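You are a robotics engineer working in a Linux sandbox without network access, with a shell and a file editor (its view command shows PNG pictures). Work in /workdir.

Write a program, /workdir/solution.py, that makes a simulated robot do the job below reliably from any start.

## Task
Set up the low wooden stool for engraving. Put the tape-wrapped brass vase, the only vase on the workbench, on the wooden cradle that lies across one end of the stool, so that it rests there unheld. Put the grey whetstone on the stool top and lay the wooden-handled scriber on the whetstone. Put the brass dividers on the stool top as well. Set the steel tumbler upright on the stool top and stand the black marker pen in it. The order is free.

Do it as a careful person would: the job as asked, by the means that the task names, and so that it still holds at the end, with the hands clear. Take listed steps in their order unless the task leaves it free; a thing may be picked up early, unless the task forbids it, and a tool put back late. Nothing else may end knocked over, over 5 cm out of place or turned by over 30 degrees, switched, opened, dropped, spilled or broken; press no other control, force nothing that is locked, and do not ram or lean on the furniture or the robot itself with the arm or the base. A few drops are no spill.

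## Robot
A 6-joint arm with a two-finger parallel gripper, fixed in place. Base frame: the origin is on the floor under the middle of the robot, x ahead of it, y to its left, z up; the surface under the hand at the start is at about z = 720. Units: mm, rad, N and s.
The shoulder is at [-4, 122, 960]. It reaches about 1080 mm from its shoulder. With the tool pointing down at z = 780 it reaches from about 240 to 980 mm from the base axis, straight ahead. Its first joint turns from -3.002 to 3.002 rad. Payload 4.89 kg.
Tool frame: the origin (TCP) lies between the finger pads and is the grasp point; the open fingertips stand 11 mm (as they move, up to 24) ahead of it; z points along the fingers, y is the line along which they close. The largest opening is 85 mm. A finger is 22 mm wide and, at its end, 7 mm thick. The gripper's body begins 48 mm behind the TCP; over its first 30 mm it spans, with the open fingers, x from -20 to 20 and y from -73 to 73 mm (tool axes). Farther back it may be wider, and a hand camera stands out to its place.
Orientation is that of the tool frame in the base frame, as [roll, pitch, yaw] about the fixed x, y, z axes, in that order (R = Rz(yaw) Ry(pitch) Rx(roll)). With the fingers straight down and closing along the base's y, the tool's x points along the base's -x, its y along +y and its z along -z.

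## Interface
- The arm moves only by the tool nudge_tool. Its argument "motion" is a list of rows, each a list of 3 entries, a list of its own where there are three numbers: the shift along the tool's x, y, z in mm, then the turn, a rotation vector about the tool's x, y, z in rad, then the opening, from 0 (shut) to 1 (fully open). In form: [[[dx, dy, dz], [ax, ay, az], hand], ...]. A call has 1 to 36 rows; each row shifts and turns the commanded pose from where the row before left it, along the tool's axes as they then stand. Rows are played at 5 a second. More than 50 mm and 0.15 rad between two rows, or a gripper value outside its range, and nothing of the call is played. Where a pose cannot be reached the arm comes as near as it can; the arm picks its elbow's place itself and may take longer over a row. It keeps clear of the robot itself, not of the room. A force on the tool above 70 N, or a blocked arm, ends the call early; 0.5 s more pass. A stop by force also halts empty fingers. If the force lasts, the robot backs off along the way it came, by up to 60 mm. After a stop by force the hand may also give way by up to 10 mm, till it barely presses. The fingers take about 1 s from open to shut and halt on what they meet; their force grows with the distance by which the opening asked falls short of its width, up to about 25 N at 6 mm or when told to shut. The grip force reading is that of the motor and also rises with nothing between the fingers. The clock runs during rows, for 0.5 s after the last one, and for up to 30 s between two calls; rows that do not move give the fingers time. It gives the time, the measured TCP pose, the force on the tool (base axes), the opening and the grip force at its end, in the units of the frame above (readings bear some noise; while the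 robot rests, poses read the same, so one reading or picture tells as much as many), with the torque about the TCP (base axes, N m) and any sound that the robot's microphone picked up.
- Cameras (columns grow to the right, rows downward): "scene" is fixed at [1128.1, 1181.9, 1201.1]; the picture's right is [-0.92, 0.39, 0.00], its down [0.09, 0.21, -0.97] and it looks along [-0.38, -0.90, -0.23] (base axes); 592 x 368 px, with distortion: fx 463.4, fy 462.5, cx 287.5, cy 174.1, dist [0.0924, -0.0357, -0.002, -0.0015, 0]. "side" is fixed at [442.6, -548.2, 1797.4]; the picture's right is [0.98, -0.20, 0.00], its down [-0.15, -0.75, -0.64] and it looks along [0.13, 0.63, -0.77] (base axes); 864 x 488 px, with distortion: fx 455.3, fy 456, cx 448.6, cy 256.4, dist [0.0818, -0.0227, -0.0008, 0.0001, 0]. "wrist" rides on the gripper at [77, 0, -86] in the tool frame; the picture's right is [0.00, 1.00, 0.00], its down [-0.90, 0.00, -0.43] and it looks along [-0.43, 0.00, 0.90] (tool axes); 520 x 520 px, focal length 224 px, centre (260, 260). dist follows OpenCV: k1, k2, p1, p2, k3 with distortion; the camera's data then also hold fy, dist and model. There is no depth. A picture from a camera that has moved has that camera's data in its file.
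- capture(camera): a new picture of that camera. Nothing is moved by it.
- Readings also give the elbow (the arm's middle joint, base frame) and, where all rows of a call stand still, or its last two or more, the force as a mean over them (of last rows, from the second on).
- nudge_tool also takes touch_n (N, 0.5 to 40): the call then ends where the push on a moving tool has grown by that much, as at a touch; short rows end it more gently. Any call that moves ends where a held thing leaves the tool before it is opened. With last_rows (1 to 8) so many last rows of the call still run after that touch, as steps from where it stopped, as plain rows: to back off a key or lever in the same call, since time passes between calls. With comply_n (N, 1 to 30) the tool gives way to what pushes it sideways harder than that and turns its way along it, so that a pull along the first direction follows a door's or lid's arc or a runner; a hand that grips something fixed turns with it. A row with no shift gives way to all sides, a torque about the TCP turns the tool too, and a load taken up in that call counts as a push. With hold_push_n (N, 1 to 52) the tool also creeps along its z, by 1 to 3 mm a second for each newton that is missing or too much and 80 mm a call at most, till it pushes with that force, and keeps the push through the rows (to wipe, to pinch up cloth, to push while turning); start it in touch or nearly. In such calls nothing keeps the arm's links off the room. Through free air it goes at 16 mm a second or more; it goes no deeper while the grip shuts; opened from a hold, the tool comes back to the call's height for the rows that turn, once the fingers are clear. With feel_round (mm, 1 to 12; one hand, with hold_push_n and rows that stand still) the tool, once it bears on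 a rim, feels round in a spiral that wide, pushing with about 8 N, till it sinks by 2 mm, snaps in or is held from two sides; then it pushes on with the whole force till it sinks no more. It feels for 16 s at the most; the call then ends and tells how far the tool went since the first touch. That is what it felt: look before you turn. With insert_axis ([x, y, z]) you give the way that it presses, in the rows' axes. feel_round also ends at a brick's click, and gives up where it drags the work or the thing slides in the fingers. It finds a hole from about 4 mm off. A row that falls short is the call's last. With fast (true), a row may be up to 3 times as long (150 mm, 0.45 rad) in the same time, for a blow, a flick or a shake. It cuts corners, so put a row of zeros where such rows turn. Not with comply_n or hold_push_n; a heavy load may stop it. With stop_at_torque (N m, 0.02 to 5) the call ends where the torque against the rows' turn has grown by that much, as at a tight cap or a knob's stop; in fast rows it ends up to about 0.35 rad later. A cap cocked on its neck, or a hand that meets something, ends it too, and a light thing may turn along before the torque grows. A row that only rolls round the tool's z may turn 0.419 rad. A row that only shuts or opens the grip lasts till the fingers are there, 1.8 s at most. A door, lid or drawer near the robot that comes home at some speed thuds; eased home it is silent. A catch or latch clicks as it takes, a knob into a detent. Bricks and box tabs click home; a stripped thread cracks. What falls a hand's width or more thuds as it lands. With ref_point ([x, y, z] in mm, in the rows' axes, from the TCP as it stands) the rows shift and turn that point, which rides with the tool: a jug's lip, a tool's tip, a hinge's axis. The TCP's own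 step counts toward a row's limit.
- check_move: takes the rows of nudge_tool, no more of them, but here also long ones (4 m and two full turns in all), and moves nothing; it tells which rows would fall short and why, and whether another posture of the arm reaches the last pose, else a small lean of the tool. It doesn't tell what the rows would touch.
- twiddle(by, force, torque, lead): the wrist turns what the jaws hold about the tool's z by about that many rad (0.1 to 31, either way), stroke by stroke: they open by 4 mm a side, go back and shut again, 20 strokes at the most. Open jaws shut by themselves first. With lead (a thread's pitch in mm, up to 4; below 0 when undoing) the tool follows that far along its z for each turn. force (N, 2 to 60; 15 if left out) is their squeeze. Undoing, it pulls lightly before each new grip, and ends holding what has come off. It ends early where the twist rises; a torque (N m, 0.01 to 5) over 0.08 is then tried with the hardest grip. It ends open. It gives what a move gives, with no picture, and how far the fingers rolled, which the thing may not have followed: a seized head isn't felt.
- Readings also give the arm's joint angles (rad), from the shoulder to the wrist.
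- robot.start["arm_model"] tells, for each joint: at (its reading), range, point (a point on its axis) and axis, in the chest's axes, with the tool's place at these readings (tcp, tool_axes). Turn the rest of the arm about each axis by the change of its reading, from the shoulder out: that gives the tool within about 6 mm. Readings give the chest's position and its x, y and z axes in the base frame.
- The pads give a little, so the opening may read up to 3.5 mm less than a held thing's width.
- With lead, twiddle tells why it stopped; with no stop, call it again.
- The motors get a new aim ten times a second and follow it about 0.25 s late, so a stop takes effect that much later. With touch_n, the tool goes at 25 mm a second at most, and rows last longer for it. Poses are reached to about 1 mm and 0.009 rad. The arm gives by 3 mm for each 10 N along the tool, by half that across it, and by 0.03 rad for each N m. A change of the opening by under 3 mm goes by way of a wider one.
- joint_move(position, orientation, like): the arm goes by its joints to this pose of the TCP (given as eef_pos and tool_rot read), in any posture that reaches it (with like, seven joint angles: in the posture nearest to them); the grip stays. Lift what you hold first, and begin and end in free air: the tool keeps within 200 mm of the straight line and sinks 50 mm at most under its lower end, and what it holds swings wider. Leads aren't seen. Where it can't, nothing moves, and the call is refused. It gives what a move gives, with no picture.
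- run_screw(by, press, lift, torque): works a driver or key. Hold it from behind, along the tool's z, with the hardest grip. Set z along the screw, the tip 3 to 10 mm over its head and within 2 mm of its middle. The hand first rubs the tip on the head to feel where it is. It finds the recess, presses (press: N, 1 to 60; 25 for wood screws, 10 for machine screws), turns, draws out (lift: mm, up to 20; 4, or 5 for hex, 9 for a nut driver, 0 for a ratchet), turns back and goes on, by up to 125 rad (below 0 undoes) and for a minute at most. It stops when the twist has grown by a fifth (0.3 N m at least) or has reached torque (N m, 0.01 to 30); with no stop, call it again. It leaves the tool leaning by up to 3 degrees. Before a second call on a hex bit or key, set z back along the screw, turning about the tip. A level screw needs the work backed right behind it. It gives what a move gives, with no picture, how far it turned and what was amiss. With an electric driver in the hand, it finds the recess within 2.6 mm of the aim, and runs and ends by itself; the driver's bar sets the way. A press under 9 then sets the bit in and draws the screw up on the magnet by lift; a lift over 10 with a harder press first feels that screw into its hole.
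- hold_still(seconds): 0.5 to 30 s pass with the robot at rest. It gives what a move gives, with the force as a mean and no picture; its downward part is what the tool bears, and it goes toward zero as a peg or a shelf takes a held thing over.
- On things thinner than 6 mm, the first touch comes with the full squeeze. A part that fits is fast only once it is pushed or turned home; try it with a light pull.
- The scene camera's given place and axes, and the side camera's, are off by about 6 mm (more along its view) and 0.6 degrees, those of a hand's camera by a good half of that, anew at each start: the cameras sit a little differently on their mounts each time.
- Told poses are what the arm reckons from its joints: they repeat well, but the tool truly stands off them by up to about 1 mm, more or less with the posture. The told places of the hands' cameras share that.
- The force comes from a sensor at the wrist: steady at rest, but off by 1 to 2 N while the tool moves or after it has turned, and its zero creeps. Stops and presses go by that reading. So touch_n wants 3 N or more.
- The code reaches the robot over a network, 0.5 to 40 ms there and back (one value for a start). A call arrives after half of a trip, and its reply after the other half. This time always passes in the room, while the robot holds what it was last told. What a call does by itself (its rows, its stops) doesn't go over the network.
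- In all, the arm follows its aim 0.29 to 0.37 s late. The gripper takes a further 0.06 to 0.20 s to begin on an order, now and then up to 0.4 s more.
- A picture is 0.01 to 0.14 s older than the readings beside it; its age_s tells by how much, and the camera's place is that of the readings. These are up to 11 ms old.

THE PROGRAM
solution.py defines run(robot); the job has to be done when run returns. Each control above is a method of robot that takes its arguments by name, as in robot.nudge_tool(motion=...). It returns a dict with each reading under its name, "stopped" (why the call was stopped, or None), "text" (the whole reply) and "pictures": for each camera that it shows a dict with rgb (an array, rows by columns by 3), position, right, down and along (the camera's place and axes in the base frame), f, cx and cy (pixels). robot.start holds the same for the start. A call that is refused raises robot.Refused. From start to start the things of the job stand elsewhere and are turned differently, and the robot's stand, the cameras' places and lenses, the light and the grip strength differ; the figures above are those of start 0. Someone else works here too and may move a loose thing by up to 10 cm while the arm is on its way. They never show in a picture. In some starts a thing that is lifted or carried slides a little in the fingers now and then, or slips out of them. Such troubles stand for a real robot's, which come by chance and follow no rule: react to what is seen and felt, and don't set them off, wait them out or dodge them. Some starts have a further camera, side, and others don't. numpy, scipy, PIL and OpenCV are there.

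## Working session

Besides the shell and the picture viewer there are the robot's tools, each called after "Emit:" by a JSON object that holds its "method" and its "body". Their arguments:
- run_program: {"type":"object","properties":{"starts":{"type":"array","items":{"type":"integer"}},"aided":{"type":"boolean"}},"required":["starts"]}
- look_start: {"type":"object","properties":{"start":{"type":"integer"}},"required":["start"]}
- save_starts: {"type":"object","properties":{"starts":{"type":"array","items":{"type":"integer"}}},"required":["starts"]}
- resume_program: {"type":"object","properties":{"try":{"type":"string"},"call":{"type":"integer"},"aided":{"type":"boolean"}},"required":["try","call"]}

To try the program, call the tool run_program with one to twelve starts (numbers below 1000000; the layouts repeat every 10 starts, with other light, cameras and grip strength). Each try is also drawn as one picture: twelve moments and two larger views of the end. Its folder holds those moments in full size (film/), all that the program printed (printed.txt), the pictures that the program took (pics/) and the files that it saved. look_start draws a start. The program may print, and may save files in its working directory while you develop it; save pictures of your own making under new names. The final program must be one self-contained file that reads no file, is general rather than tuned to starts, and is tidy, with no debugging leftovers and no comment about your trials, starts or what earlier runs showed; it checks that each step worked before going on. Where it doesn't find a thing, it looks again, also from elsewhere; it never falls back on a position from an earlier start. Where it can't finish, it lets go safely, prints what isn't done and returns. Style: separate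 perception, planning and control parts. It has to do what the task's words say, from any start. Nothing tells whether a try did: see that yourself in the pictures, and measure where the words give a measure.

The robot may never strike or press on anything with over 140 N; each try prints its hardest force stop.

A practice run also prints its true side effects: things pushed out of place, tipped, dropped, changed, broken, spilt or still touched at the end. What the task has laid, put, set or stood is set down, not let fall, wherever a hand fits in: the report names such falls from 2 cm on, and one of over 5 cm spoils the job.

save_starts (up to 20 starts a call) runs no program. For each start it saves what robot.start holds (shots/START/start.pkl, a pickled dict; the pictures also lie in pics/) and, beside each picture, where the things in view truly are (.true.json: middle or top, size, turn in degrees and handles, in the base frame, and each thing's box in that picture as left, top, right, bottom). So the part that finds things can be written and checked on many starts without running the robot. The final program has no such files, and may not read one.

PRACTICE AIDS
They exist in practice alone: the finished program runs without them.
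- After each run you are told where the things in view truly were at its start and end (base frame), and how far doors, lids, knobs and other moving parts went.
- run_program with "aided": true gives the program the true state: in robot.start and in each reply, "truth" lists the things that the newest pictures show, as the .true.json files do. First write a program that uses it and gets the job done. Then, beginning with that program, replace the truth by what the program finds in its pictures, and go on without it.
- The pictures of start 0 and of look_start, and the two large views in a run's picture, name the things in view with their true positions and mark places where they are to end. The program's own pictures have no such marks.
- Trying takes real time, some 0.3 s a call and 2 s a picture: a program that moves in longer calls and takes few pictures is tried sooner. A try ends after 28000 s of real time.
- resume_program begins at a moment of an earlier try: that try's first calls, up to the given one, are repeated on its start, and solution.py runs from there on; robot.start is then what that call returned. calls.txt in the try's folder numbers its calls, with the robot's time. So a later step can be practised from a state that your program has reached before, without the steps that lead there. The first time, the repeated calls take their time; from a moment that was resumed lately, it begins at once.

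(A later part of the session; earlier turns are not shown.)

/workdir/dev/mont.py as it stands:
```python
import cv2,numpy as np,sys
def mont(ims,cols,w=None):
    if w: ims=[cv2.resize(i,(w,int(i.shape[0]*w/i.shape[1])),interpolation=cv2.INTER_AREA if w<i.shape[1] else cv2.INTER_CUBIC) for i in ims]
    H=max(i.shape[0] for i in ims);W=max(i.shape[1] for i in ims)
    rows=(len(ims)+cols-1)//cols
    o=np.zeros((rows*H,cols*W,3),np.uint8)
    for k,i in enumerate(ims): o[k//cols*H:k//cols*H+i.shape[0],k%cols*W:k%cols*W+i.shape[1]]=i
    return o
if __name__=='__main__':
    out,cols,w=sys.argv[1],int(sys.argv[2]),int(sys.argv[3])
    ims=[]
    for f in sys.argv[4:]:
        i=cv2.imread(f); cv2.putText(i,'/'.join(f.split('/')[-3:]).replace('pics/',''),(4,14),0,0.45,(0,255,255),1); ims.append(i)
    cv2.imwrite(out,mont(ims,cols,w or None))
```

View /workdir/tmp/a.png

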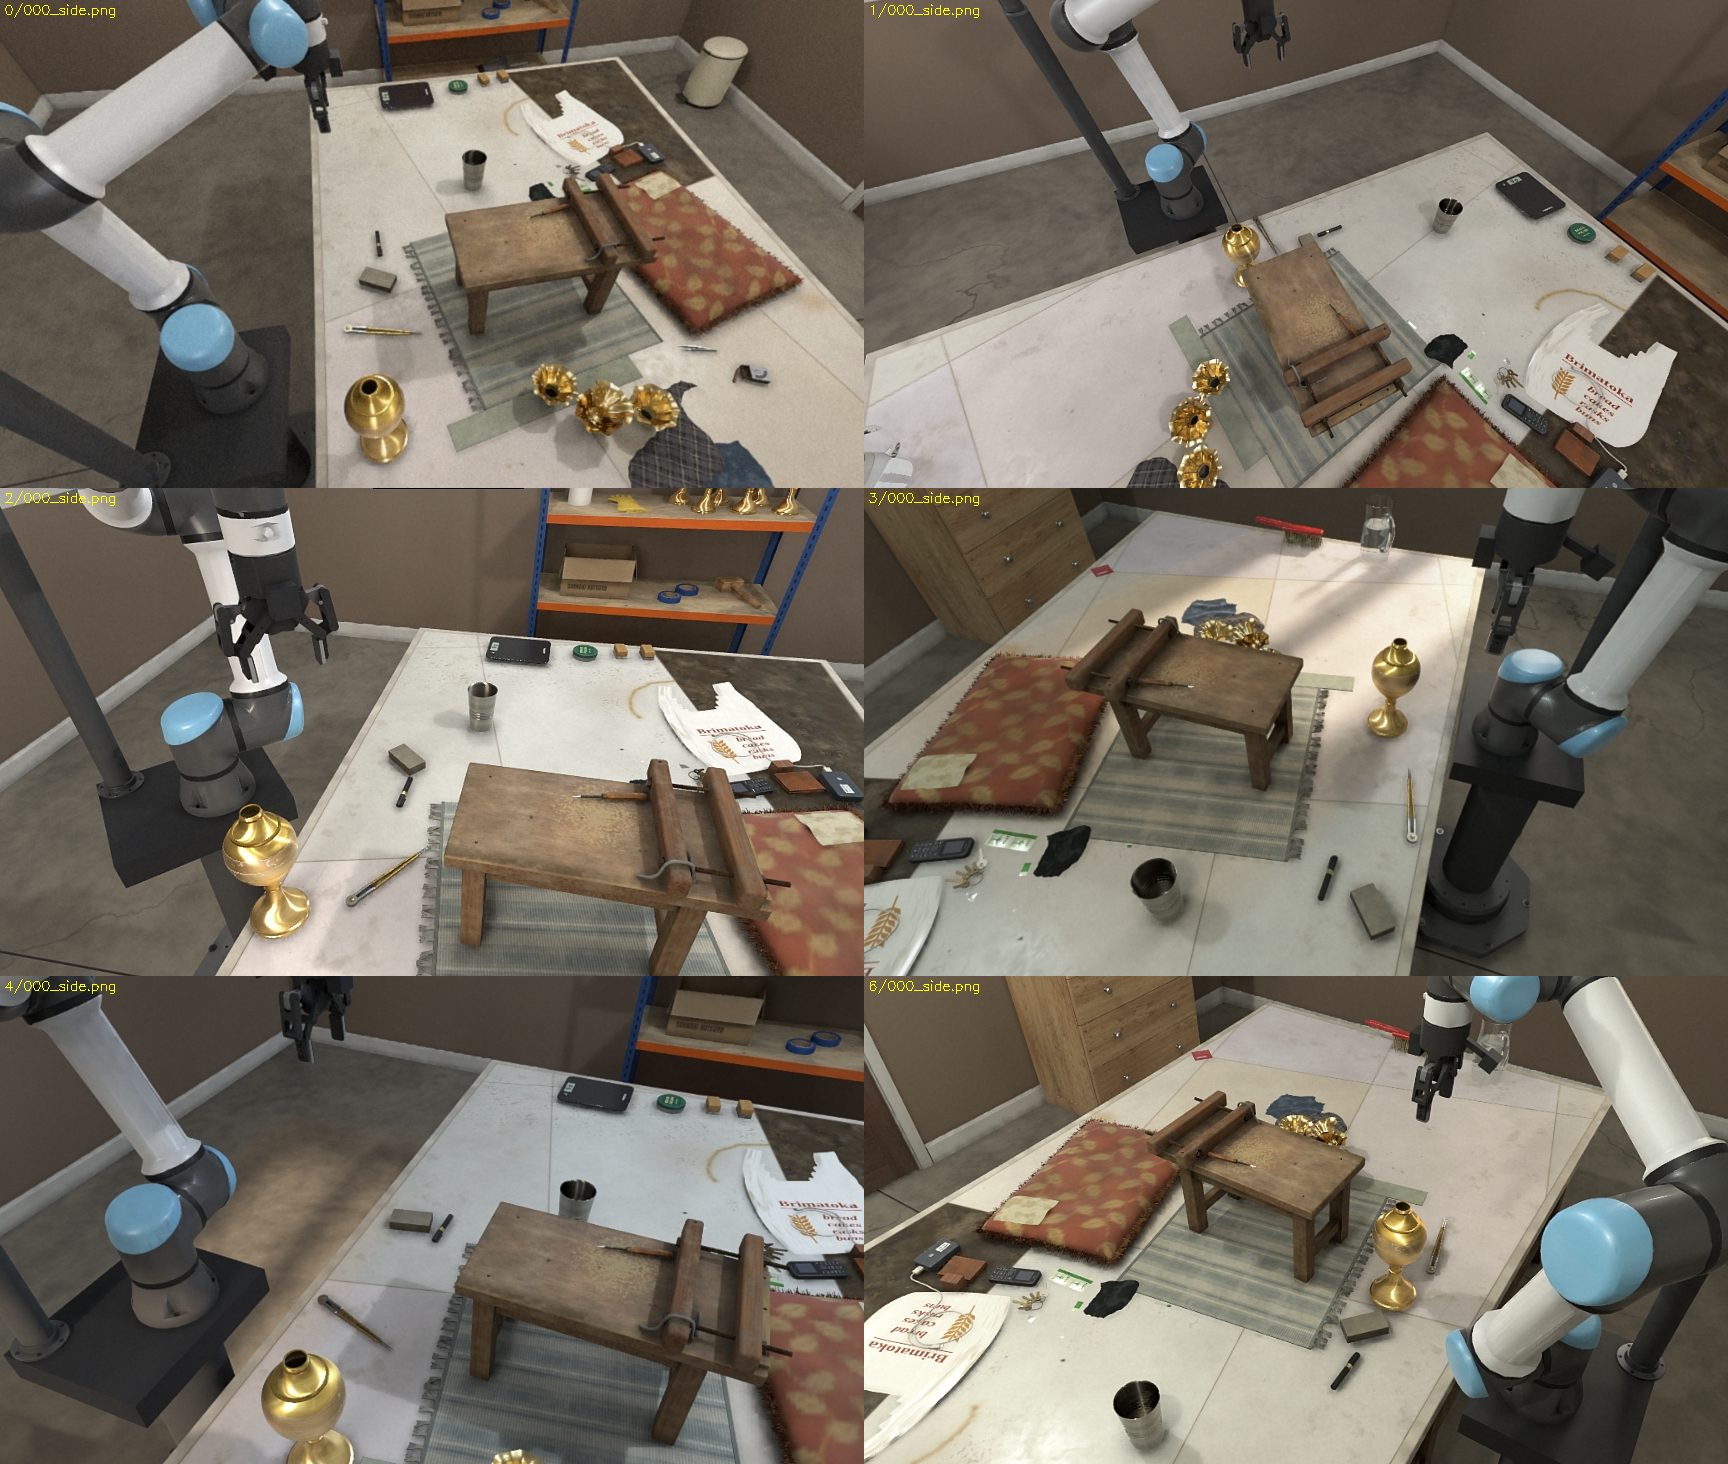

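View /workdir/tmp/b.png

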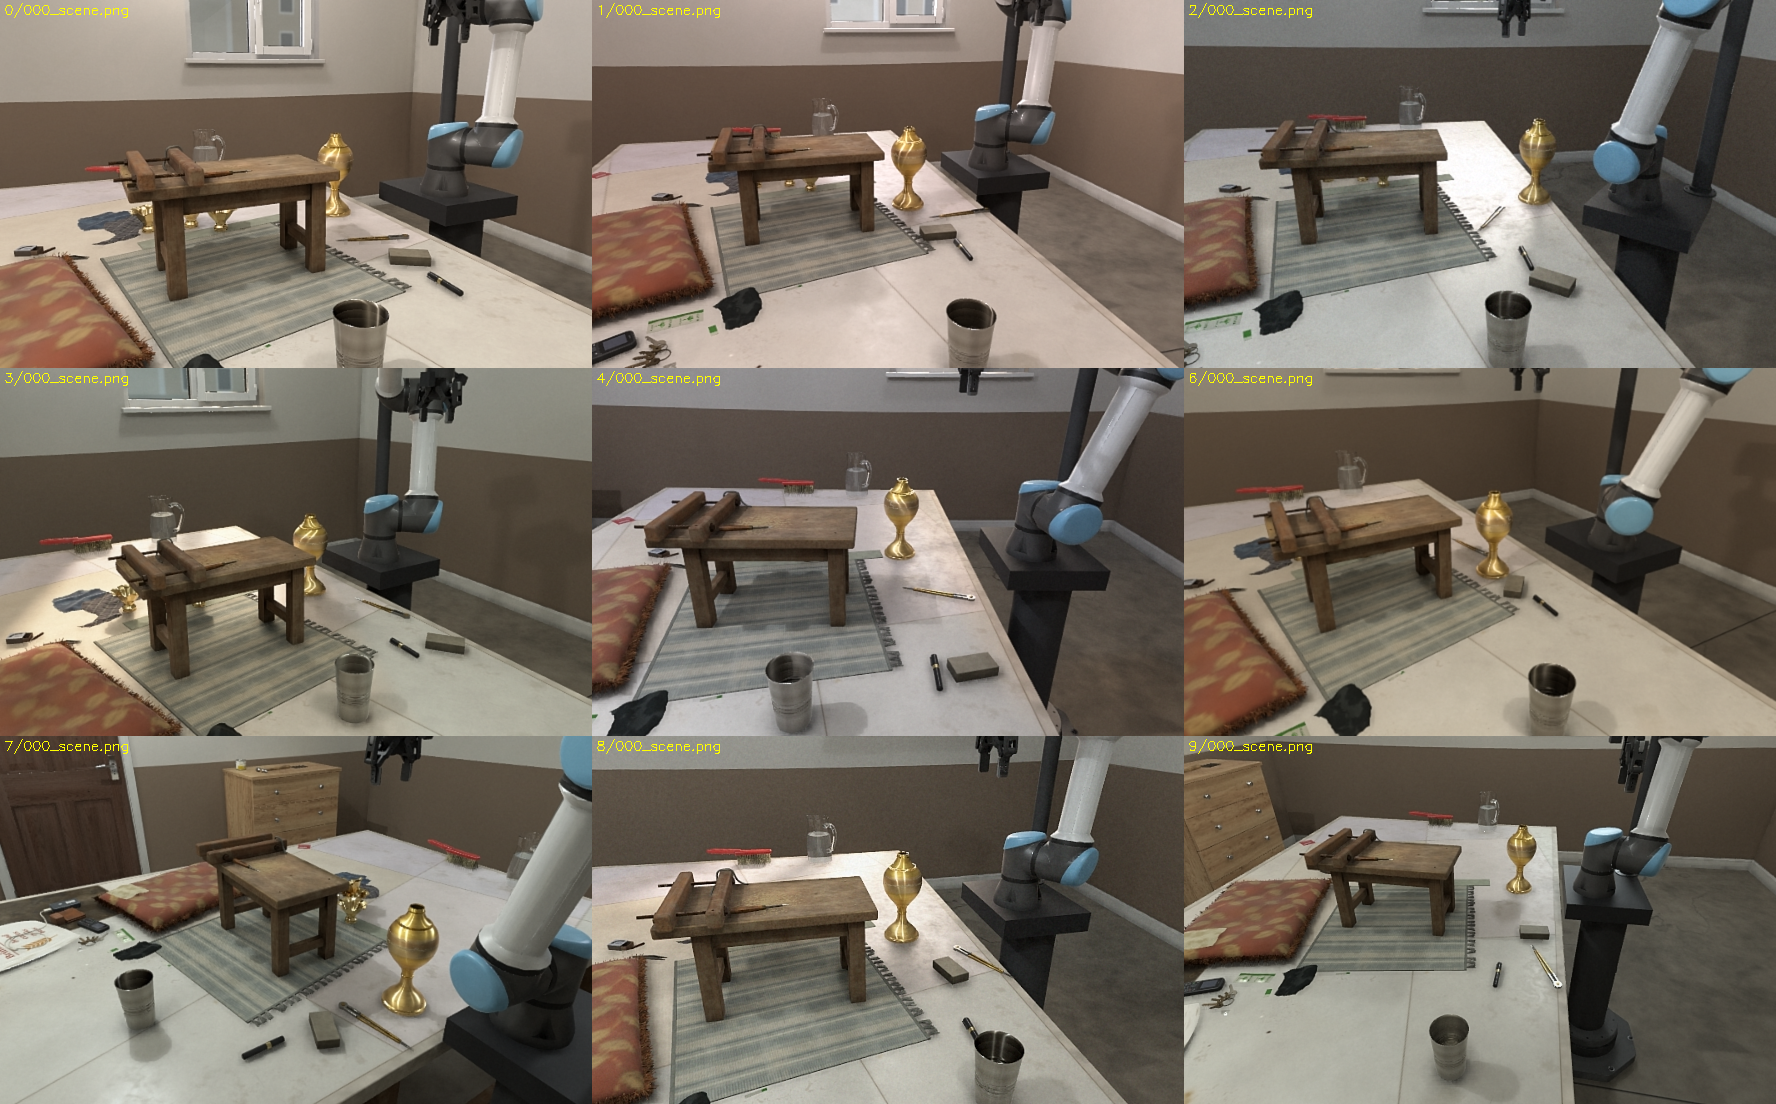

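View /workdir/tmp/c.png

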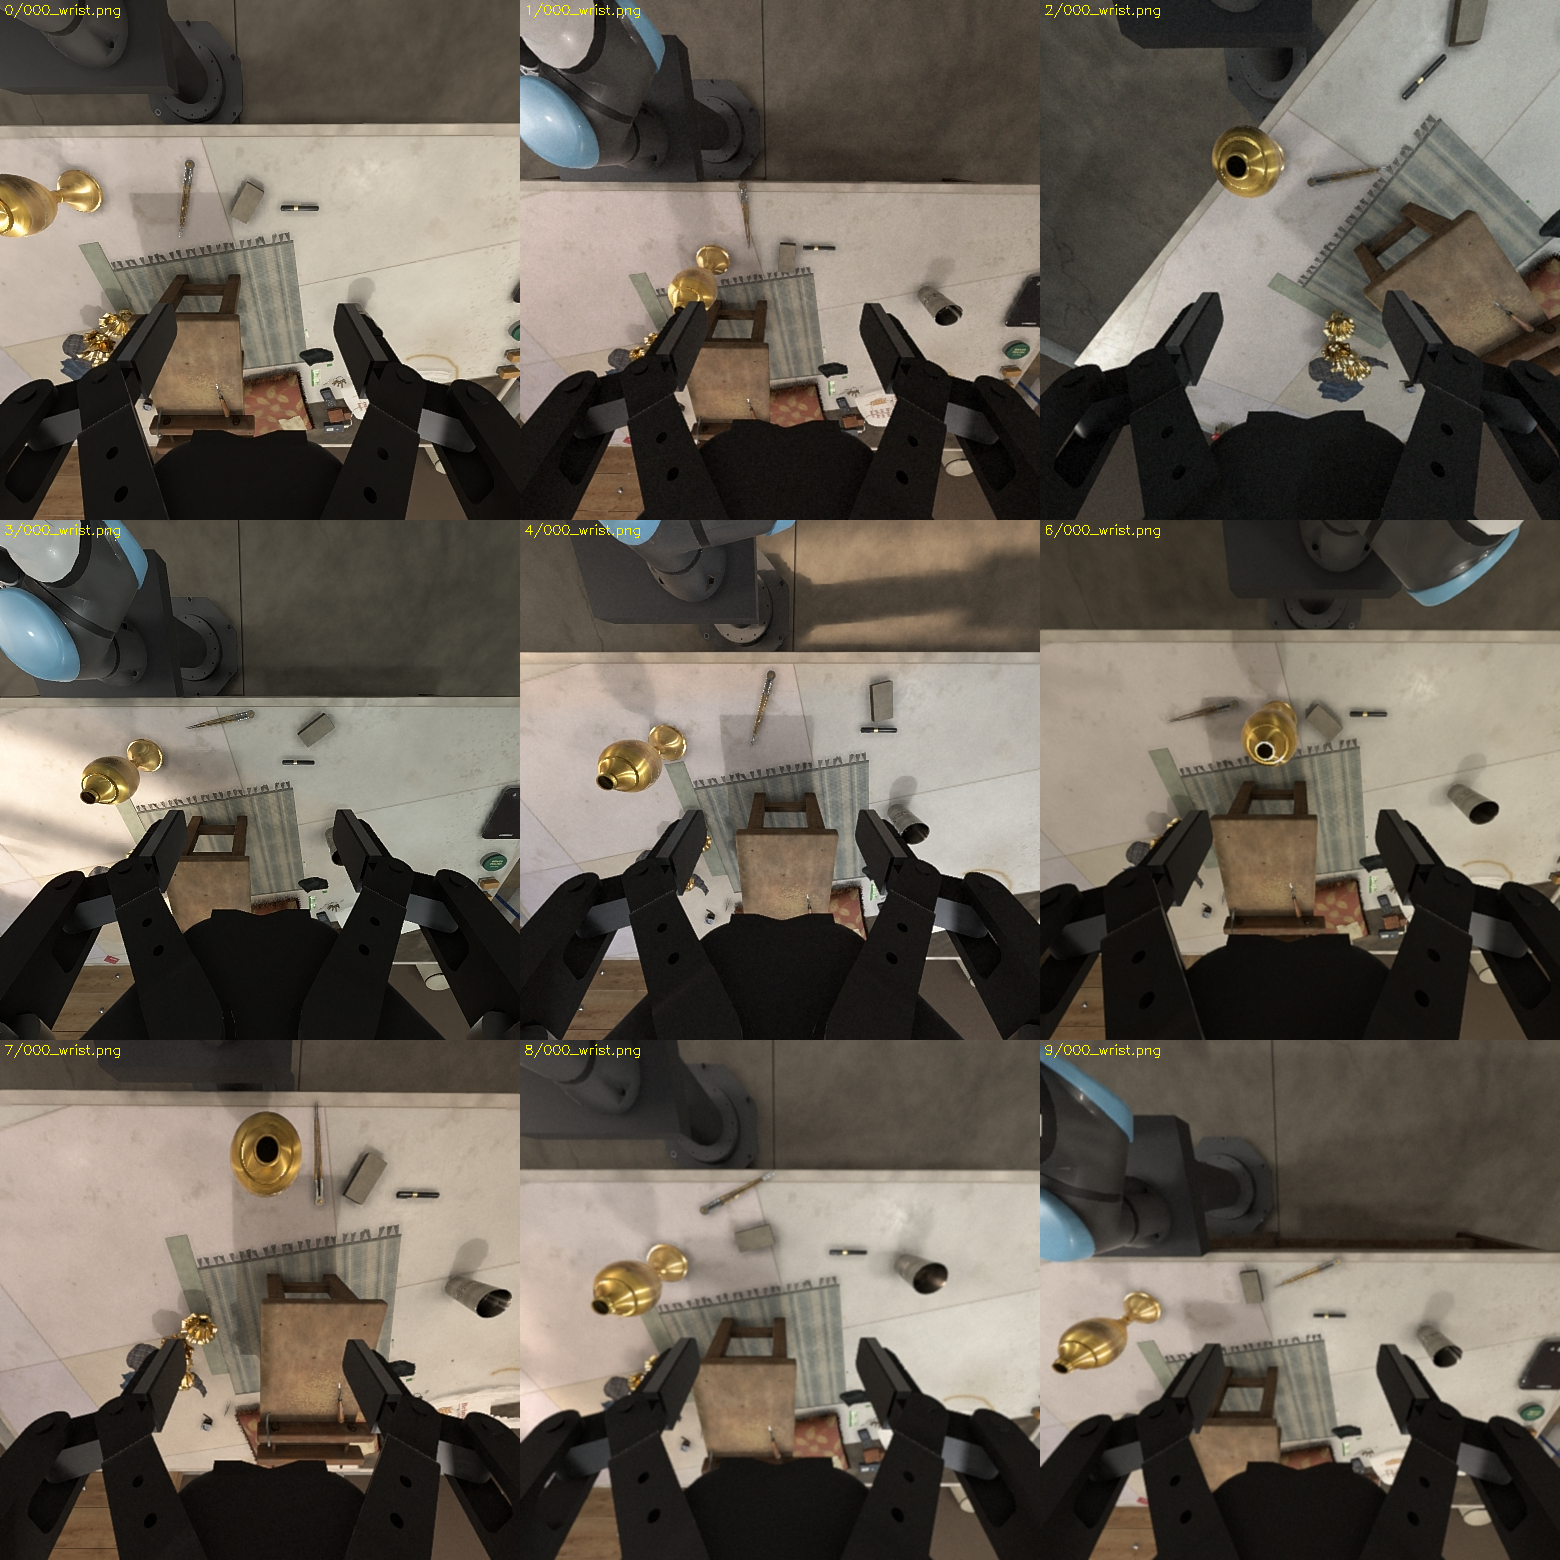

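```bash
cd /workdir; cat > dev/cam.py <<'E'
import pickle,numpy as np
from scipy.spatial.transform import Rotation as Rot
np.set_printoptions(precision=3,suppress=True,linewidth=200)
for s in range(20):
    try: d=pickle.load(open(f'shots/{s}/start.pkl','rb'))
    except: continue
    R=Rot.from_euler('xyz',d['tool_rot']).as_matrix();p=np.array(d['eef_pos']);w=d['pictures']['wrist']
    print(s,R.T@(w['position']-p),R.T@w['right'],R.T@w['along'],w['f'],w.get('dist'),d['joint angles'],d['width'],d['arm_model']['point'][0])
E
python3 dev/cam.py; python3 - <<'E'
import cv2
i=cv2.imread('/workdir/shots/2/pics/000_side.png')
a=cv2.resize(i[250:460,540:820],None,fx=4,fy=4,interpolation=cv2.INTER_CUBIC)
j=cv2.imread('/workdir/shots/7/pics/000_scene.png')
b=cv2.resize(j[150:290,370:460],None,fx=6,fy=6,interpolation=cv2.INTER_CUBIC)
import numpy as np
cv2.imwrite('/workdir/tmp/a.png',np.hstack([a,b]))
E
```

```text
0 [ 77.4     0.667 -86.5  ] [-0.002  1.     0.001] [-0.43  -0.002  0.903] 224.3 None [0.483, -0.15, 0.0, 1.407, 1.257, 1.571, 0.483] 85.2 [60.0, 0.0, 0.0]
1 [ 76.3     0.231 -86.6  ] [-0.001  1.     0.   ] [-0.431 -0.001  0.902] 224.3 None [0.881, -0.257, 0.0, 1.349, 1.093, 1.573, 0.881] 85.1 [60.0, 0.0, 0.0]
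2 [ 76.3    -0.534 -86.5  ] [-0.  1.  0.] [-0.43  -0.     0.903] 224.3 None [-0.077, -0.257, 0.0, 1.489, 1.232, 1.571, -0.077] 85.2 [60.0, 0.0, 0.0]
3 [ 75.63    0.995 -84.651] [-0.     1.     0.001] [-0.43  -0.001  0.903] 224.3 None [0.846, -0.257, 0.0, 1.335, 1.08, 1.571, 0.846] 85.2 [60.0, 0.0, 0.0]
4 [ 76.127  -0.127 -86.653] [ 0.001  1.    -0.001] [-0.43   0.001  0.903] 224.3 None [0.157, -0.349, 0.0, 1.473, 1.126, 1.571, 0.155] 85.3 [60.0, 0.0, 0.0]
6 [ 77.427  -0.997 -86.254] [0.001 1.    0.001] [-0.432 -0.     0.902] 224.3 None [-0.661, -0.361, 0.0, 1.473, 1.112, 1.571, -0.661] 85.1 [60.0, 0.0, 0.0]
7 [ 77.254  -0.092 -86.71 ] [-0.     1.    -0.001] [-0.429  0.     0.903] 224.3 None [-0.152, -0.244, 0.0, 1.48, 1.237, 1.571, -0.152] 85.0 [60.0, 0.0, 0.0]
8 [ 76.514  -0.529 -86.576] [0.001 1.    0.   ] [-0.433  0.     0.901] 224.3 None [0.538, -0.145, 0.0, 1.403, 1.258, 1.573, 0.538] 85.3 [60.0, 0.0, 0.0]
9 [ 76.674   1.216 -86.245] [0.001 1.    0.002] [-0.431 -0.002  0.903] 224.3 None [1.105, -0.278, 0.0, 1.503, 1.225, 1.569, 1.107] 85.1 [60.0, 0.0, 0.0]
10 [ 77.4    -0.897 -86.499] [ 0.001  1.    -0.001] [-0.43   0.002  0.903] 224.3 None [0.017, -0.321, 0.0, 1.363, 1.042, 1.571, 0.017] 85.2 [60.0, 0.0, 0.0]
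11 [ 77.1     0.694 -86.4  ] [ 0.  1. -0.] [-0.429  0.     0.903] 224.3 None [0.632, -0.281, 0.0, 1.356, 1.075, 1.571, 0.632] 85.2 [60.0, 0.0, 0.0]
12 [ 76.426   0.657 -86.653] [-0.  1. -0.] [-0.43   0.     0.903] 224.3 None [-0.244, -0.314, 0.0, 1.319, 1.007, 1.571, -0.246] 85.1 [60.0, 0.0, 0.0]
13 [ 77.3    -0.297 -86.5  ] [ 0.002  1.    -0.001] [-0.429  0.002  0.903] 224.3 None [-0.215, -0.173, 0.0, 1.426, 1.253, 1.571, -0.215] 85.1 [60.0, 0.0, 0.0]
14 [ 77.1    -0.996 -86.5  ] [ 0.003  1.    -0.   ] [-0.429  0.001  0.903] 224.3 None [-0.798, -0.267, 0.0, 1.203, 0.935, 1.571, -0.798] 85.2 [60.0, 0.0, 0.0]
15 [ 75.8    -0.296 -86.7  ] [ 0.001  1.    -0.002] [-0.431  0.002  0.902] 224.3 None [1.016, -0.194, 0.0, 1.189, 0.997, 1.571, 1.016] 85.3 [60.0, 0.0, 0.0]
16 [ 77.527  -0.214 -86.455] [-0.     1.    -0.001] [-0.43   0.001  0.903] 224.3 None [-0.497, -0.284, 0.0, 1.508, 1.225, 1.571, -0.497] 85.2 [60.0, 0.0, 0.0]
17 [ 77.727   0.073 -86.556] [ 0.001  1.    -0.   ] [-0.429  0.     0.903] 224.3 None [-0.028, -0.185, 0.0, 1.435, 1.251, 1.571, -0.028] 85.1 [60.0, 0.0, 0.0]
18 [ 76.028   0.306 -86.252] [ 0.     1.    -0.001] [-0.43   0.001  0.903] 224.3 None [-0.096, -0.3, 0.0, 1.29, 0.991, 1.569, -0.094] 85.1 [60.0, 0.0, 0.0]
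19 [ 76.1     0.494 -86.6  ] [-0.001  1.    -0.   ] [-0.431 -0.     0.903] 224.3 None [0.529, -0.148, 0.0, 1.407, 1.258, 1.571, 0.529] 85.1 [60.0, 0.0, 0.0]
```

View /workdir/tmp/a.png

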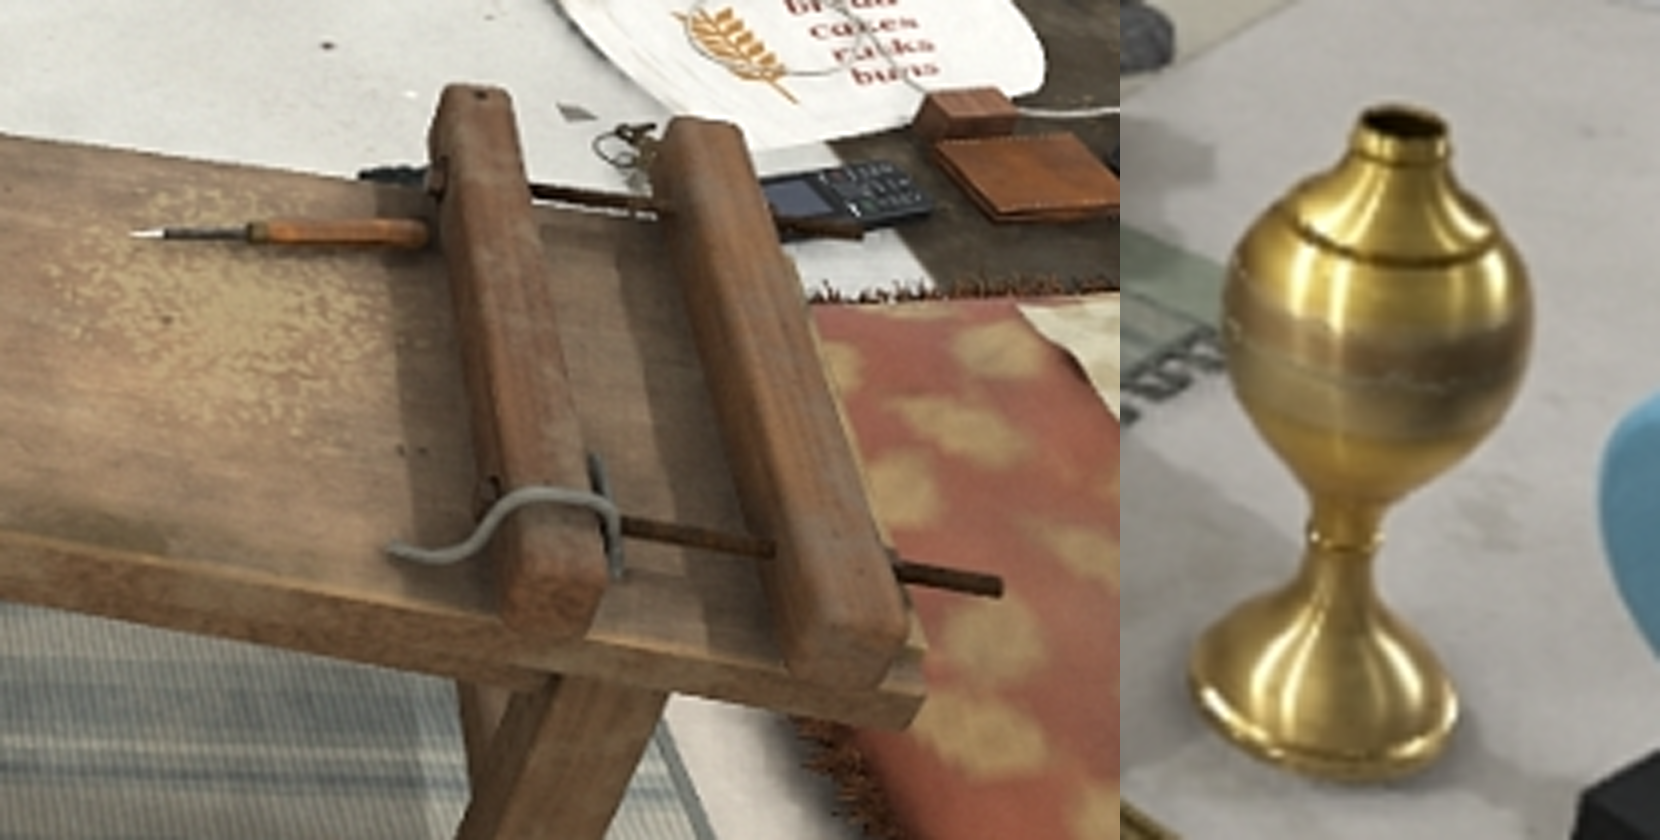

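```bash
cd /workdir; cat > dev/base0.py <<'E'
import numpy as np, time, pickle, json
import cv2
from scipy.spatial.transform import Rotation as Rot
np.set_printoptions(precision=3,suppress=True,linewidth=200)
def unit(v):
    v=np.asarray(v,float); return v/np.linalg.norm(v)
def rx(a): c,s=np.cos(a),np.sin(a); return np.array([[1,0,0],[0,c,-s],[0,s,c]])
def ry(a): c,s=np.cos(a),np.sin(a); return np.array([[c,0,s],[0,1,0],[-s,0,c]])
def rz(a): c,s=np.cos(a),np.sin(a); return np.array([[c,-s,0],[s,c,0],[0,0,1]])
def wrap(a): return (a+np.pi)%(2*np.pi)-np.pi
B=np.array([60.,0,960]);L1,L2,D4,D5,D6=425.,392.,134.,100.,242.
T0=np.array([[-1.,0,0],[0,0,1],[0,1,0]])
def fk(q):
    q1,q2,q4,q5,q6,q7=q
    A=rz(q1);ph=q2+q4-q5
    w=np.array([L1*np.sin(q2)+L2*np.sin(q2+q4),D4,L1*np.cos(q2)+L2*np.cos(q2+q4)])
    c=w+D5*ry(ph)[:,0]
    R=A@ry(ph)@rx(-q6)@T0@rz(q7)
    return B+A@c+D6*R[:,2],R
def ik(p,R,flip=1):
    c=p-D6*R[:,2]-B;r=np.hypot(c[0],c[1])
    if r<D4+5: return None
    q1=wrap(np.arctan2(c[1],c[0])-np.arcsin(D4/r));A=rz(q1)
    c=A.T@c;z=A.T@R[:,2]
    q6=flip*np.arccos(np.clip(z[1],-1,1));ph=np.arctan2(-z[0]*flip,-z[2]*flip)
    w=c-D5*ry(ph)[:,0];d=np.hypot(w[0],w[2])
    k=(d*d-L1*L1-L2*L2)/(2*L1*L2)
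    if abs(k)>1: return None
    q4=np.arccos(k);q2=np.arctan2(w[0],w[2])-np.arctan2(L2*np.sin(q4),L1+L2*np.cos(q4))
    q5=wrap(q2+q4-ph-1.8)+1.8
    M=(A@ry(ph)@rx(-q6)@T0).T@R
    q=np.array([q1,q2,q4,q5,q6,np.arctan2(M[1,0],M[0,0])])
    lo=np.array([-2.96,-1.65,0.1,-1.15,-2.96,-3.05]);hi=np.array([2.96,1.95,2.86,4.76,2.96,3.05])
    return q if (q>lo).all() and (q<hi).all() else None
DOWN=np.diag([-1.,1,-1])
def tool(yaw,tilt=0.,spin=0.):
    return rz(yaw)@ry(-tilt)@DOWN@rz(spin)
CAMP=np.array([76.8,0,-86.5]);CAMR=np.array([[0,-0.9027,-0.4303],[1,0,0],[0,-0.4303,0.9027]])
class Arm:
    def __init__(s,robot):
        s.r=robot;s.last=robot.start;s.hand=min(1,s.last['width']/85);s.log=[]
    def pose(s): return np.array(s.last['eef_pos']),Rot.from_euler('xyz',s.last['tool_rot']).as_matrix()
    def q(s): return np.array(s.last['joint angles'])[[0,1,3,4,5,6]]
    def play(s,poses,**kw):
        while poses:
            p,R=s.pose();rows=[]
            for p2,R2 in poses[:36]:
                rows.append([(R.T@(p2-p)).tolist(),Rot.from_matrix(R.T@R2).as_rotvec().tolist(),s.hand]);p,R=p2,R2
            poses=poses[36:]
            s.last=s.r.nudge_tool(motion=rows,**kw)
            if s.last['stopped']: print('STOP',s.last['stopped']);break
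        return s.last
    def line(s,p2,R2=None,step=40,**kw):
        p,R=s.pose();R2=R if R2 is None else R2;p2=np.asarray(p2,float)
        v=Rot.from_matrix(R.T@R2).as_rotvec();n=int(max(np.linalg.norm(p2-p)/step,np.linalg.norm(v)/0.12))+1
        return s.play([(p+(p2-p)*k/n,R@Rot.from_rotvec(v*k/n).as_matrix()) for k in range(1,n+1)],**kw)
    def joint(s,p2,R2,step=40):
        p2=np.asarray(p2,float)
        q2=ik(p2,R2)
        if q2 is None: print('no ik',p2);return None
        q=ik(*s.pose())
        P=[fk(q+(q2-q)*t) for t in np.linspace(0,1,200)]
        L=np.cumsum([0]+[max(np.linalg.norm(a[0]-b[0])/step,Rot.from_matrix(a[1].T@b[1]).magnitude()/0.12) for a,b in zip(P,P[1:])])
        n=int(L[-1])+1
        return s.play([fk(q+(q2-q)*t) for t in np.interp(np.arange(1,n+1)/n*L[-1],L,np.linspace(0,1,200))])
    def grip(s,w,n=2):
        s.hand=float(np.clip(w/85,0,1));s.last=s.r.nudge_tool(motion=[[[0,0,0],[0,0,0],s.hand]]*n);return s.last
    def snap(s,tag,cam='wrist'):
        r=s.r.capture(camera=cam);s.last=r if 'eef_pos' in r else s.last
        d=dict(r['pictures'][cam]);d.update(tag=tag,cam=cam,eef_pos=s.last['eef_pos'],tool_rot=s.last['tool_rot'],truth=r.get('truth'),width=s.last['width'])
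        s.log.append(d);return d
    def save(s,name='log.pkl'): pickle.dump(s.log,open(name,'wb'))
def view(target,dist,yaw,pitch,up=0.15,spin=0):
    """camera ray `up` rad above the optical axis hits target; ray tilted `pitch` from straight down towards yaw"""
    R=tool(yaw,pitch-0.4448+up,spin)
    ray=R@CAMR@np.array([0,-np.sin(up),np.cos(up)])
    return np.asarray(target,float)-dist*ray-R@CAMP,R
def truth(r,key):
    for t in r['truth'] if isinstance(r['truth'],list) else r['truth']['things']:
        if key in t['name']: return t
E
cat > dev/ex1.py <<'E'
def run(robot):
    a=Arm(robot)
    print(robot.start['truth'])
    print(a.q(),ik(*a.pose()),fk(a.q())[0],a.pose()[0])
    t=time.time();r=a.line(a.pose()[0]+[0,0,20]);print(time.time()-t,r['text'],r.keys(),r['pictures'].keys())
    t=time.time();r=robot.capture(camera='wrist');print(time.time()-t,r['text'],r.keys())
    r=robot.check_move(motion=[[[0,0,300],[0,0,0],1]]);print(r)
    def go(tag,*v,**k):
        p,R=view(*v,**k)
        t=time.time();r=a.joint(p,R)
        if r is None: return
        print(tag,round(time.time()-t,1),r['t'],'err',a.pose()[0]-p,Rot.from_matrix(a.pose()[1].T@R).as_rotvec(),'fk',fk(a.q())[0]-a.pose()[0],r['wrist_force'],r['moment'])
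        a.snap(tag)
    go('stool',[760,146,975],330,0.2,0.35)
    go('cradle',[960,157,1000],260,0.1,0.75)
    go('cradle2',[990,157,1000],200,0.0,0.8)
    go('scriber',[853,212,980],170,0.2,0.5)
    go('stoolhi',[700,146,975],350,0.4,0.2)
    a.joint([600,450,1150],tool(0.6))
    go('tumb',[772,630,800],260,0.7,0.5)
    go('tumb2',[772,630,780],220,0.7,0.9)
    a.joint([500,450,1000],tool(0.6))
    go('pen',[419,423,728],250,0.6,0.1)
    go('pen2',[419,423,728],160,0.6,0.1)
    go('stone',[404,274,740],200,0.0,0.1)
    go('div',[401,104,724],230,0.0,0.0)
    a.line(a.pose()[0]+[0,0,300])
    go('vase',[374,-169,950],300,-0.6,0.1)
    go('vase2',[374,-169,900],330,-1.57,0.7)
    a.save()
E
cat dev/base0.py dev/ex1.py > solution.py
```

```text
(no output)
```

Emit:
{"method": "run_program", "body": {"starts": [0], "aided": true}}

```text
start 0: the program ran to its end; ended at 33 s after 32 calls; force stops 0; side effects: none; picture: runs/002_start0/film.png
truly, at the start (base frame, mm): tape-wrapped brass vase middle [374.0, -169.0, 856.0], turned -136.0 degrees; wooden vase cradle middle [999.0, 157.0, 994.0], turned 90.0 degrees; whetstone middle [404.0, 274.0, 732.0], turned 59.0 degrees; stool top top [760.0, 146.0, 975.0], turned 90.0 degrees; engraving scriber middle [853.0, 212.0, 980.0], turned -170.0 degrees; brass dividers middle [401.0, 104.0, 724.0], turned -16.0 degrees; steel tumbler middle [772.0, 630.0, 781.0], turned -57.0 degrees; marker pen middle [419.0, 423.0, 728.0], turned -180.0 degrees
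truly, at the end (base frame, mm): tape-wrapped brass vase middle [374.0, -169.0, 856.0], turned -136.0 degrees; wooden vase cradle middle [999.0, 157.0, 994.0], turned 90.0 degrees; whetstone middle [404.0, 274.0, 732.0], turned 59.0 degrees; stool top top [760.0, 146.0, 975.0], turned 90.0 degrees; engraving scriber middle [853.0, 212.0, 980.0], turned -170.0 degrees; brass dividers middle [401.0, 104.0, 724.0], turned -16.0 degrees; steel tumbler middle [772.0, 630.0, 781.0], turned -57.0 degrees; marker pen middle [419.0, 423.0, 728.0], turned -180.0 degrees; dividers leg middle [367.0, 110.0, 724.0], turned to 0.0 degrees (shut 0.0, open 70.0)
truly, parts that move: sliding cradle bar slides from 0 (shut) to 35 (open) mm: -0 at the start, -0 to -0 on the way, -0 at the end; foot end cradle nut turns from 0 (shut) to 10080 (open) degrees: 0 at the start, 0 to 0 on the way, 0 at the end; neck end cradle nut turns from 0 (shut) to 10080 (open) degrees: 0 at the start, 0 to 0 on the way, 0 at the end; long silver key turns from -40 (shut) to 40 (open) degrees: 0 at the start, 0 to 0 on the way, 0 at the end; cycle key turns from -40 (shut) to 40 (open) degrees: 0 at the start, 0 to 0 on the way, 0 at the end; tiny key turns from -40 (shut) to 40 (open) degrees: -0 at the start, -0 to -0 on the way, -0 at the end; dividers leg turns from 0 (shut) to 70 (open) degrees: 0 at the start, 0 to 0 on the way, 0 at the end
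, 'foot_top_z': [975.0, 1013.0]}, {'name': 'whetstone', 'centre': [404.0, 274.0, 732.0], 'size': [52.0, 98.0, 25.0], 'yaw': 59.0, 'tilt': 0, 'foot_top_z': [720.0, 745.0]}, {'name': 'stool top', 'top': [760.0, 146.0, 975.0], 'size': [210.0, 280.0], 'yaw': 90.0}, {'name': 'engraving scriber', 'centre': [853.0, 212.0, 980.0], 'size': [124.0, 13.0, 13.0], 'yaw': -170.0, 'tilt': 2, 'foot_top_z': [972.0, 988.0]}, {'name': 'brass dividers', 'centre': [401.0, 104.0, 724.0], 'size': [217.0, 23.0, 8.0], 'yaw': -16.0, 'tilt': 0, 'foot_top_z': [720.0, 728.0]}, {'name': 'steel tumbler', 'centre': [772.0, 630.0, 781.0], 'size': [83.0, 81.0, 122.0], 'yaw': -57.0, 'tilt': 0, 'foot_top_z': [720.0, 842.0]}, {'name': 'marker pen', 'centre': [419.0, 423.0, 728.0], 'size': [15.0, 15.0, 94.0], 'yaw': -180.0, 'tilt': 89, 'foot_top_z': [717.0, 738.0]}], 'pictures': {}}
stool 3.0 3.9 err [-0.224 -0.801  0.136] [-0.001  0.001 -0.002] fk [-0.144 -0.281  0.584] [-0.3, 0.1, -0.3] [-0.02, -0.06, 0.0]
cradle 1.3 5.6 err [-0.028  0.311 -0.511] [ 0.003 -0.005  0.002] fk [0.026 0.11  0.08 ] [0.0, -1.3, -0.4] [0.14, -0.08, 0.1]
cradle2 1.6 6.9 err [-0.195  0.3   -0.216] [-0.002  0.004 -0.001] fk [0.005 0.366 0.591] [-0.2, -1.7, -0.4] [0.19, -0.11, 0.13]
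scriber 1.8 8.4 err [-0.583 -0.147  0.547] [0.001 0.006 0.001] fk [ 0.363 -0.65   0.962] [0.2, -0.4, -0.1] [0.06, 0.0, 0.03]
stoolhi 1.6 10.5 err [1.574 0.096 0.855] [0.001 0.001 0.003] fk [-0.437  0.112  0.26 ] [-0.2, 0.9, -0.5] [-0.11, -0.01, 0.02]
tumb 3.3 15.4 err [ 1.054 -0.987  0.564] [-0.    -0.004 -0.008] fk [-0.295  0.402  0.   ] [-1.4, 0.6, 0.1] [-0.09, -0.22, 0.0]
tumb2 2.0 16.9 err [0.564 0.031 0.19 ] [-0.004  0.006 -0.   ] fk [-0.322  0.622  0.491] [-0.9, -0.2, -0.3] [-0.01, -0.18, 0.01]
pen 2.6 20.7 err [ 0.636 -0.595  0.076] [ 0.002 -0.002 -0.003] fk [-0.341 -0.409 -0.708] [-0.8, 1.5, -0.6] [-0.18, -0.09, 0.08]
pen2 1.6 22.0 err [-0.682  0.031 -0.672] [ 0.002 -0.004 -0.003] fk [ 0.029  0.508 -0.29 ] [-0.6, 1.4, -0.4] [-0.16, -0.08, 0.07]
stone 2.0 23.8 err [ 0.467 -0.1    1.227] [-0.002  0.006  0.002] fk [-0.329  0.262 -0.103] [-0.1, 0.5, 0.6] [-0.07, 0.0, 0.01]
div 2.3 25.5 err [0.05 0.2  0.28] [ 0.005 -0.     0.003] fk [-0.895  0.484 -0.345] [0.5, 1.2, 0.5] [-0.14, 0.07, 0.04]
vase 2.2 30.3 err [-0.244  0.576 -0.074] [-0.003 -0.007 -0.003] fk [-0.239 -0.27  -0.086] [1.0, 0.1, 0.6] [0.0, 0.16, -0.01]
vase2 1.9 33.1 err [ 0.186 -0.42  -0.276] [ 0.006  0.002 -0.002] fk [-0.144  0.004 -0.305] [2.4, -4.7, 0.3] [0.63, 0.3, -0.16]
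```

```bash
cd /workdir; ls -R runs | head -60; head -c 3500 runs/002_start0/printed.txt; cat runs/002_start0/calls.txt | cut -c1-150 | head
```

```text
runs:
002_start0

runs/002_start0:
calls.txt
film
film.png
log.pkl
pics
printed.txt
solution.py

runs/002_start0/film:
00_0s.png
01_6s.png
02_6s.png
03_13s.png
04_13s.png
05_19s.png
06_19s.png
07_26s.png
08_26s.png
09_33s.png
10_33s.png
11_33s.png

runs/002_start0/pics:
000_scene.json
000_scene.png
000_side.json
000_side.png
000_wrist.json
000_wrist.png
002_wrist.json
002_wrist.png
005_wrist.json
005_wrist.png
008_wrist.json
008_wrist.png
010_wrist.json
010_wrist.png
012_wrist.json
012_wrist.png
014_wrist.json
014_wrist.png
018_wrist.json
018_wrist.png
020_wrist.json
020_wrist.png
024_wrist.json
024_wrist.png
026_wrist.json
026_wrist.png
028_wrist.json
028_wrist.png
031_wrist.json
031_wrist.png
034_wrist.json
034_wrist.png
037_wrist.json
[{'name': 'tape-wrapped brass vase', 'centre': [374.0, -169.0, 856.0], 'size': [119.0, 119.0, 273.0], 'yaw': -136.0, 'tilt': 0, 'foot_top_z': [720.0, 993.0]}, {'name': 'wooden vase cradle', 'centre': [999.0, 157.0, 994.0], 'size': [275.0, 169.0, 38.0], 'yaw': 90.0, 'tilt': 0, 'foot_top_z': [975.0, 1013.0]}, {'name': 'whetstone', 'centre': [404.0, 274.0, 732.0], 'size': [52.0, 98.0, 25.0], 'yaw': 59.0, 'tilt': 0, 'foot_top_z': [720.0, 745.0]}, {'name': 'stool top', 'top': [760.0, 146.0, 975.0], 'size': [210.0, 280.0], 'yaw': 90.0}, {'name': 'engraving scriber', 'centre': [853.0, 212.0, 980.0], 'size': [124.0, 13.0, 13.0], 'yaw': -170.0, 'tilt': 2, 'foot_top_z': [972.0, 988.0]}, {'name': 'brass dividers', 'centre': [401.0, 104.0, 724.0], 'size': [217.0, 23.0, 8.0], 'yaw': -16.0, 'tilt': 0, 'foot_top_z': [720.0, 728.0]}, {'name': 'steel tumbler', 'centre': [772.0, 630.0, 781.0], 'size': [83.0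, 81.0, 122.0], 'yaw': -57.0, 'tilt': 0, 'foot_top_z': [720.0, 842.0]}, {'name': 'marker pen', 'centre': [419.0, 423.0, 728.0], 'size': [15.0, 15.0, 94.0], 'yaw': -180.0, 'tilt': 89, 'foot_top_z': [717.0, 738.0]}]
[ 0.483 -0.15   1.407  1.257  1.571  0.483] [ 0.482 -0.15   1.407  1.257  1.57   0.482] [ 360.308  308.744 1259.227] [ 360.4  308.7 1259.2]
1.4863908290863037 t: 0.9
eef_pos: [360.3, 308.7, 1279.3]
tool_rot: [-3.142, 0.0, 3.142]
wrist_force: [0.3, -0.2, -0.4]
moment: [0.02, 0.05, 0.0]
width: 85.2
grip_force: 0.1
joint angles: [0.483, -0.134, 0.0, 1.34, 1.206, 1.571, 0.483]
elbow: [6.2, -19.9, 1381.0]
joints allow a turn about the tool's z of: [2.443, -3.491]
chest position: [0.1, -0.2, 960.0]
chest axes: [[1.0, 0.0, 0.0], [0.0, 1.0, 0.0], [0.0, 0.0, 1.0]] dict_keys(['stopped', 'text', 't', 'eef_pos', 'tool_rot', 'wrist_force', 'moment', 'width', 'grip_force', 'joint angles', 'elbow', "joints allow a turn about the tool's z of", 'chest position', 'chest axes', 'truth', 'pictures']) dict_keys([])
1.0002925395965576 taken dict_keys(['stopped', 'text', 'taken', 'truth', 'pictures'])
{'stopped': None, 'text': 'every row is in reach', 'every row is in reach': '', 'truth': [{'name': 'tape-wrapped brass vase', 'centre': [374.0, -169.0, 856.0], 'size': [119.0, 119.0, 273.0], 'yaw': -136.0, 'tilt': 0, 'foot_top_z': [720.0, 993.0]}, {'name': 'wooden vase cradle', 'centre': [999.0, 157.0, 994.0], 'size': [275.0, 169.0, 38.0], 'yaw': 90.0, 'tilt': 0, 'foot_top_z': [975.0, 1013.0]}, {'name': 'whetstone', 'centre': [404.0, 274.0, 732.0], 'size': [52.0, 98.0, 25.0], 'yaw': 59.0, 'tilt': 0, 'foot_top_z': [720.0, 745.0]}, {'name': 'stool top', 'top': [760.0, 146.0, 975.0], 'size': [210.0, 280.0], 'yaw': 90.0}, {'name': 'engraving scriber', 'centre': [853.0, 212.0, 980.0], 'size':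 [124.0, 13.0, 13.0], 'yaw': -170.0, 'tilt': 2, 'foot_top_z': [972.0, 988.0]}, {'name': 'brass dividers', 'centre': [401.0, 104.0, 724.0], 'size': [217.0, 23.0, 8.0], 'yaw': -16.0, 'tilt': 0, 'foot_top_z': [720.0, 728.0]}, {'name': 'steel tumbler', 'centre': [772.0, 630.0, 781.0], 'size': [83.0, 81.0, 122.0], 'yaw': -57.0, 'tilt': 0, 'foot_top_z': [720.0, 842.0]}, {'name': 'marker pen', 'centre': [419.0, 423.0, 728.0], 'size': [15.0, 15.0, 94.0], 'yaw': -180.0, 'tilt': 89, 'foot_top_z': [717.0, 738.0]}], 'pictures': {}}
stool 3.0 3.9 err [-0.224 -0.801  0.136] [-0.001  0.001 -0.002] fk [-0.144 -0.281  0.584] [-0.3, 0.1, -0.3] [-0.02, -0.06, 0.0]
cradle 1.3 5.6 err [-0.028  0.311 -0.511] [ 0.003 -0.005  0.002] fk [0.026 0.11  0.08 ] [0.0, -1.3, -0.4] [0.14, -0.08, 0.1]
cradle2 1.6 6.9 e1 0.9 s nudge_tool
2 0.9 s capture
3 1.0 s check_move
4 3.9 s nudge_tool
5 3.9 s capture
6 5.6 s nudge_tool
7 5.6 s capture
8 6.9 s nudge_tool
9 6.9 s capture
10 8.4 s nudge_tool
```

```bash
cd /workdir; ls runs/002_start0/pics/*wrist.png; python3 dev/mont.py tmp/a.png 3 0 $(ls runs/002_start0/pics/*wrist.png | tail -n +3); head -c 600 runs/002_start0/pics/010_wrist.json
```

```text
runs/002_start0/pics/000_wrist.png
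runs/002_start0/pics/002_wrist.png
runs/002_start0/pics/005_wrist.png
runs/002_start0/pics/008_wrist.png
runs/002_start0/pics/010_wrist.png
runs/002_start0/pics/012_wrist.png
runs/002_start0/pics/014_wrist.png
runs/002_start0/pics/018_wrist.png
runs/002_start0/pics/020_wrist.png
runs/002_start0/pics/024_wrist.png
runs/002_start0/pics/026_wrist.png
runs/002_start0/pics/028_wrist.png
runs/002_start0/pics/031_wrist.png
runs/002_start0/pics/034_wrist.png
runs/002_start0/pics/037_wrist.png
{"position": [845.7, 158.4, 1138.6], "right": [0.0038, 1.0, -0.0014], "down": [0.5772, -0.001, 0.8166], "along": [0.8166, -0.0039, -0.5772], "f": 224.3, "cx": 260.0, "cy": 260.0, "age_s": 0.026}
```

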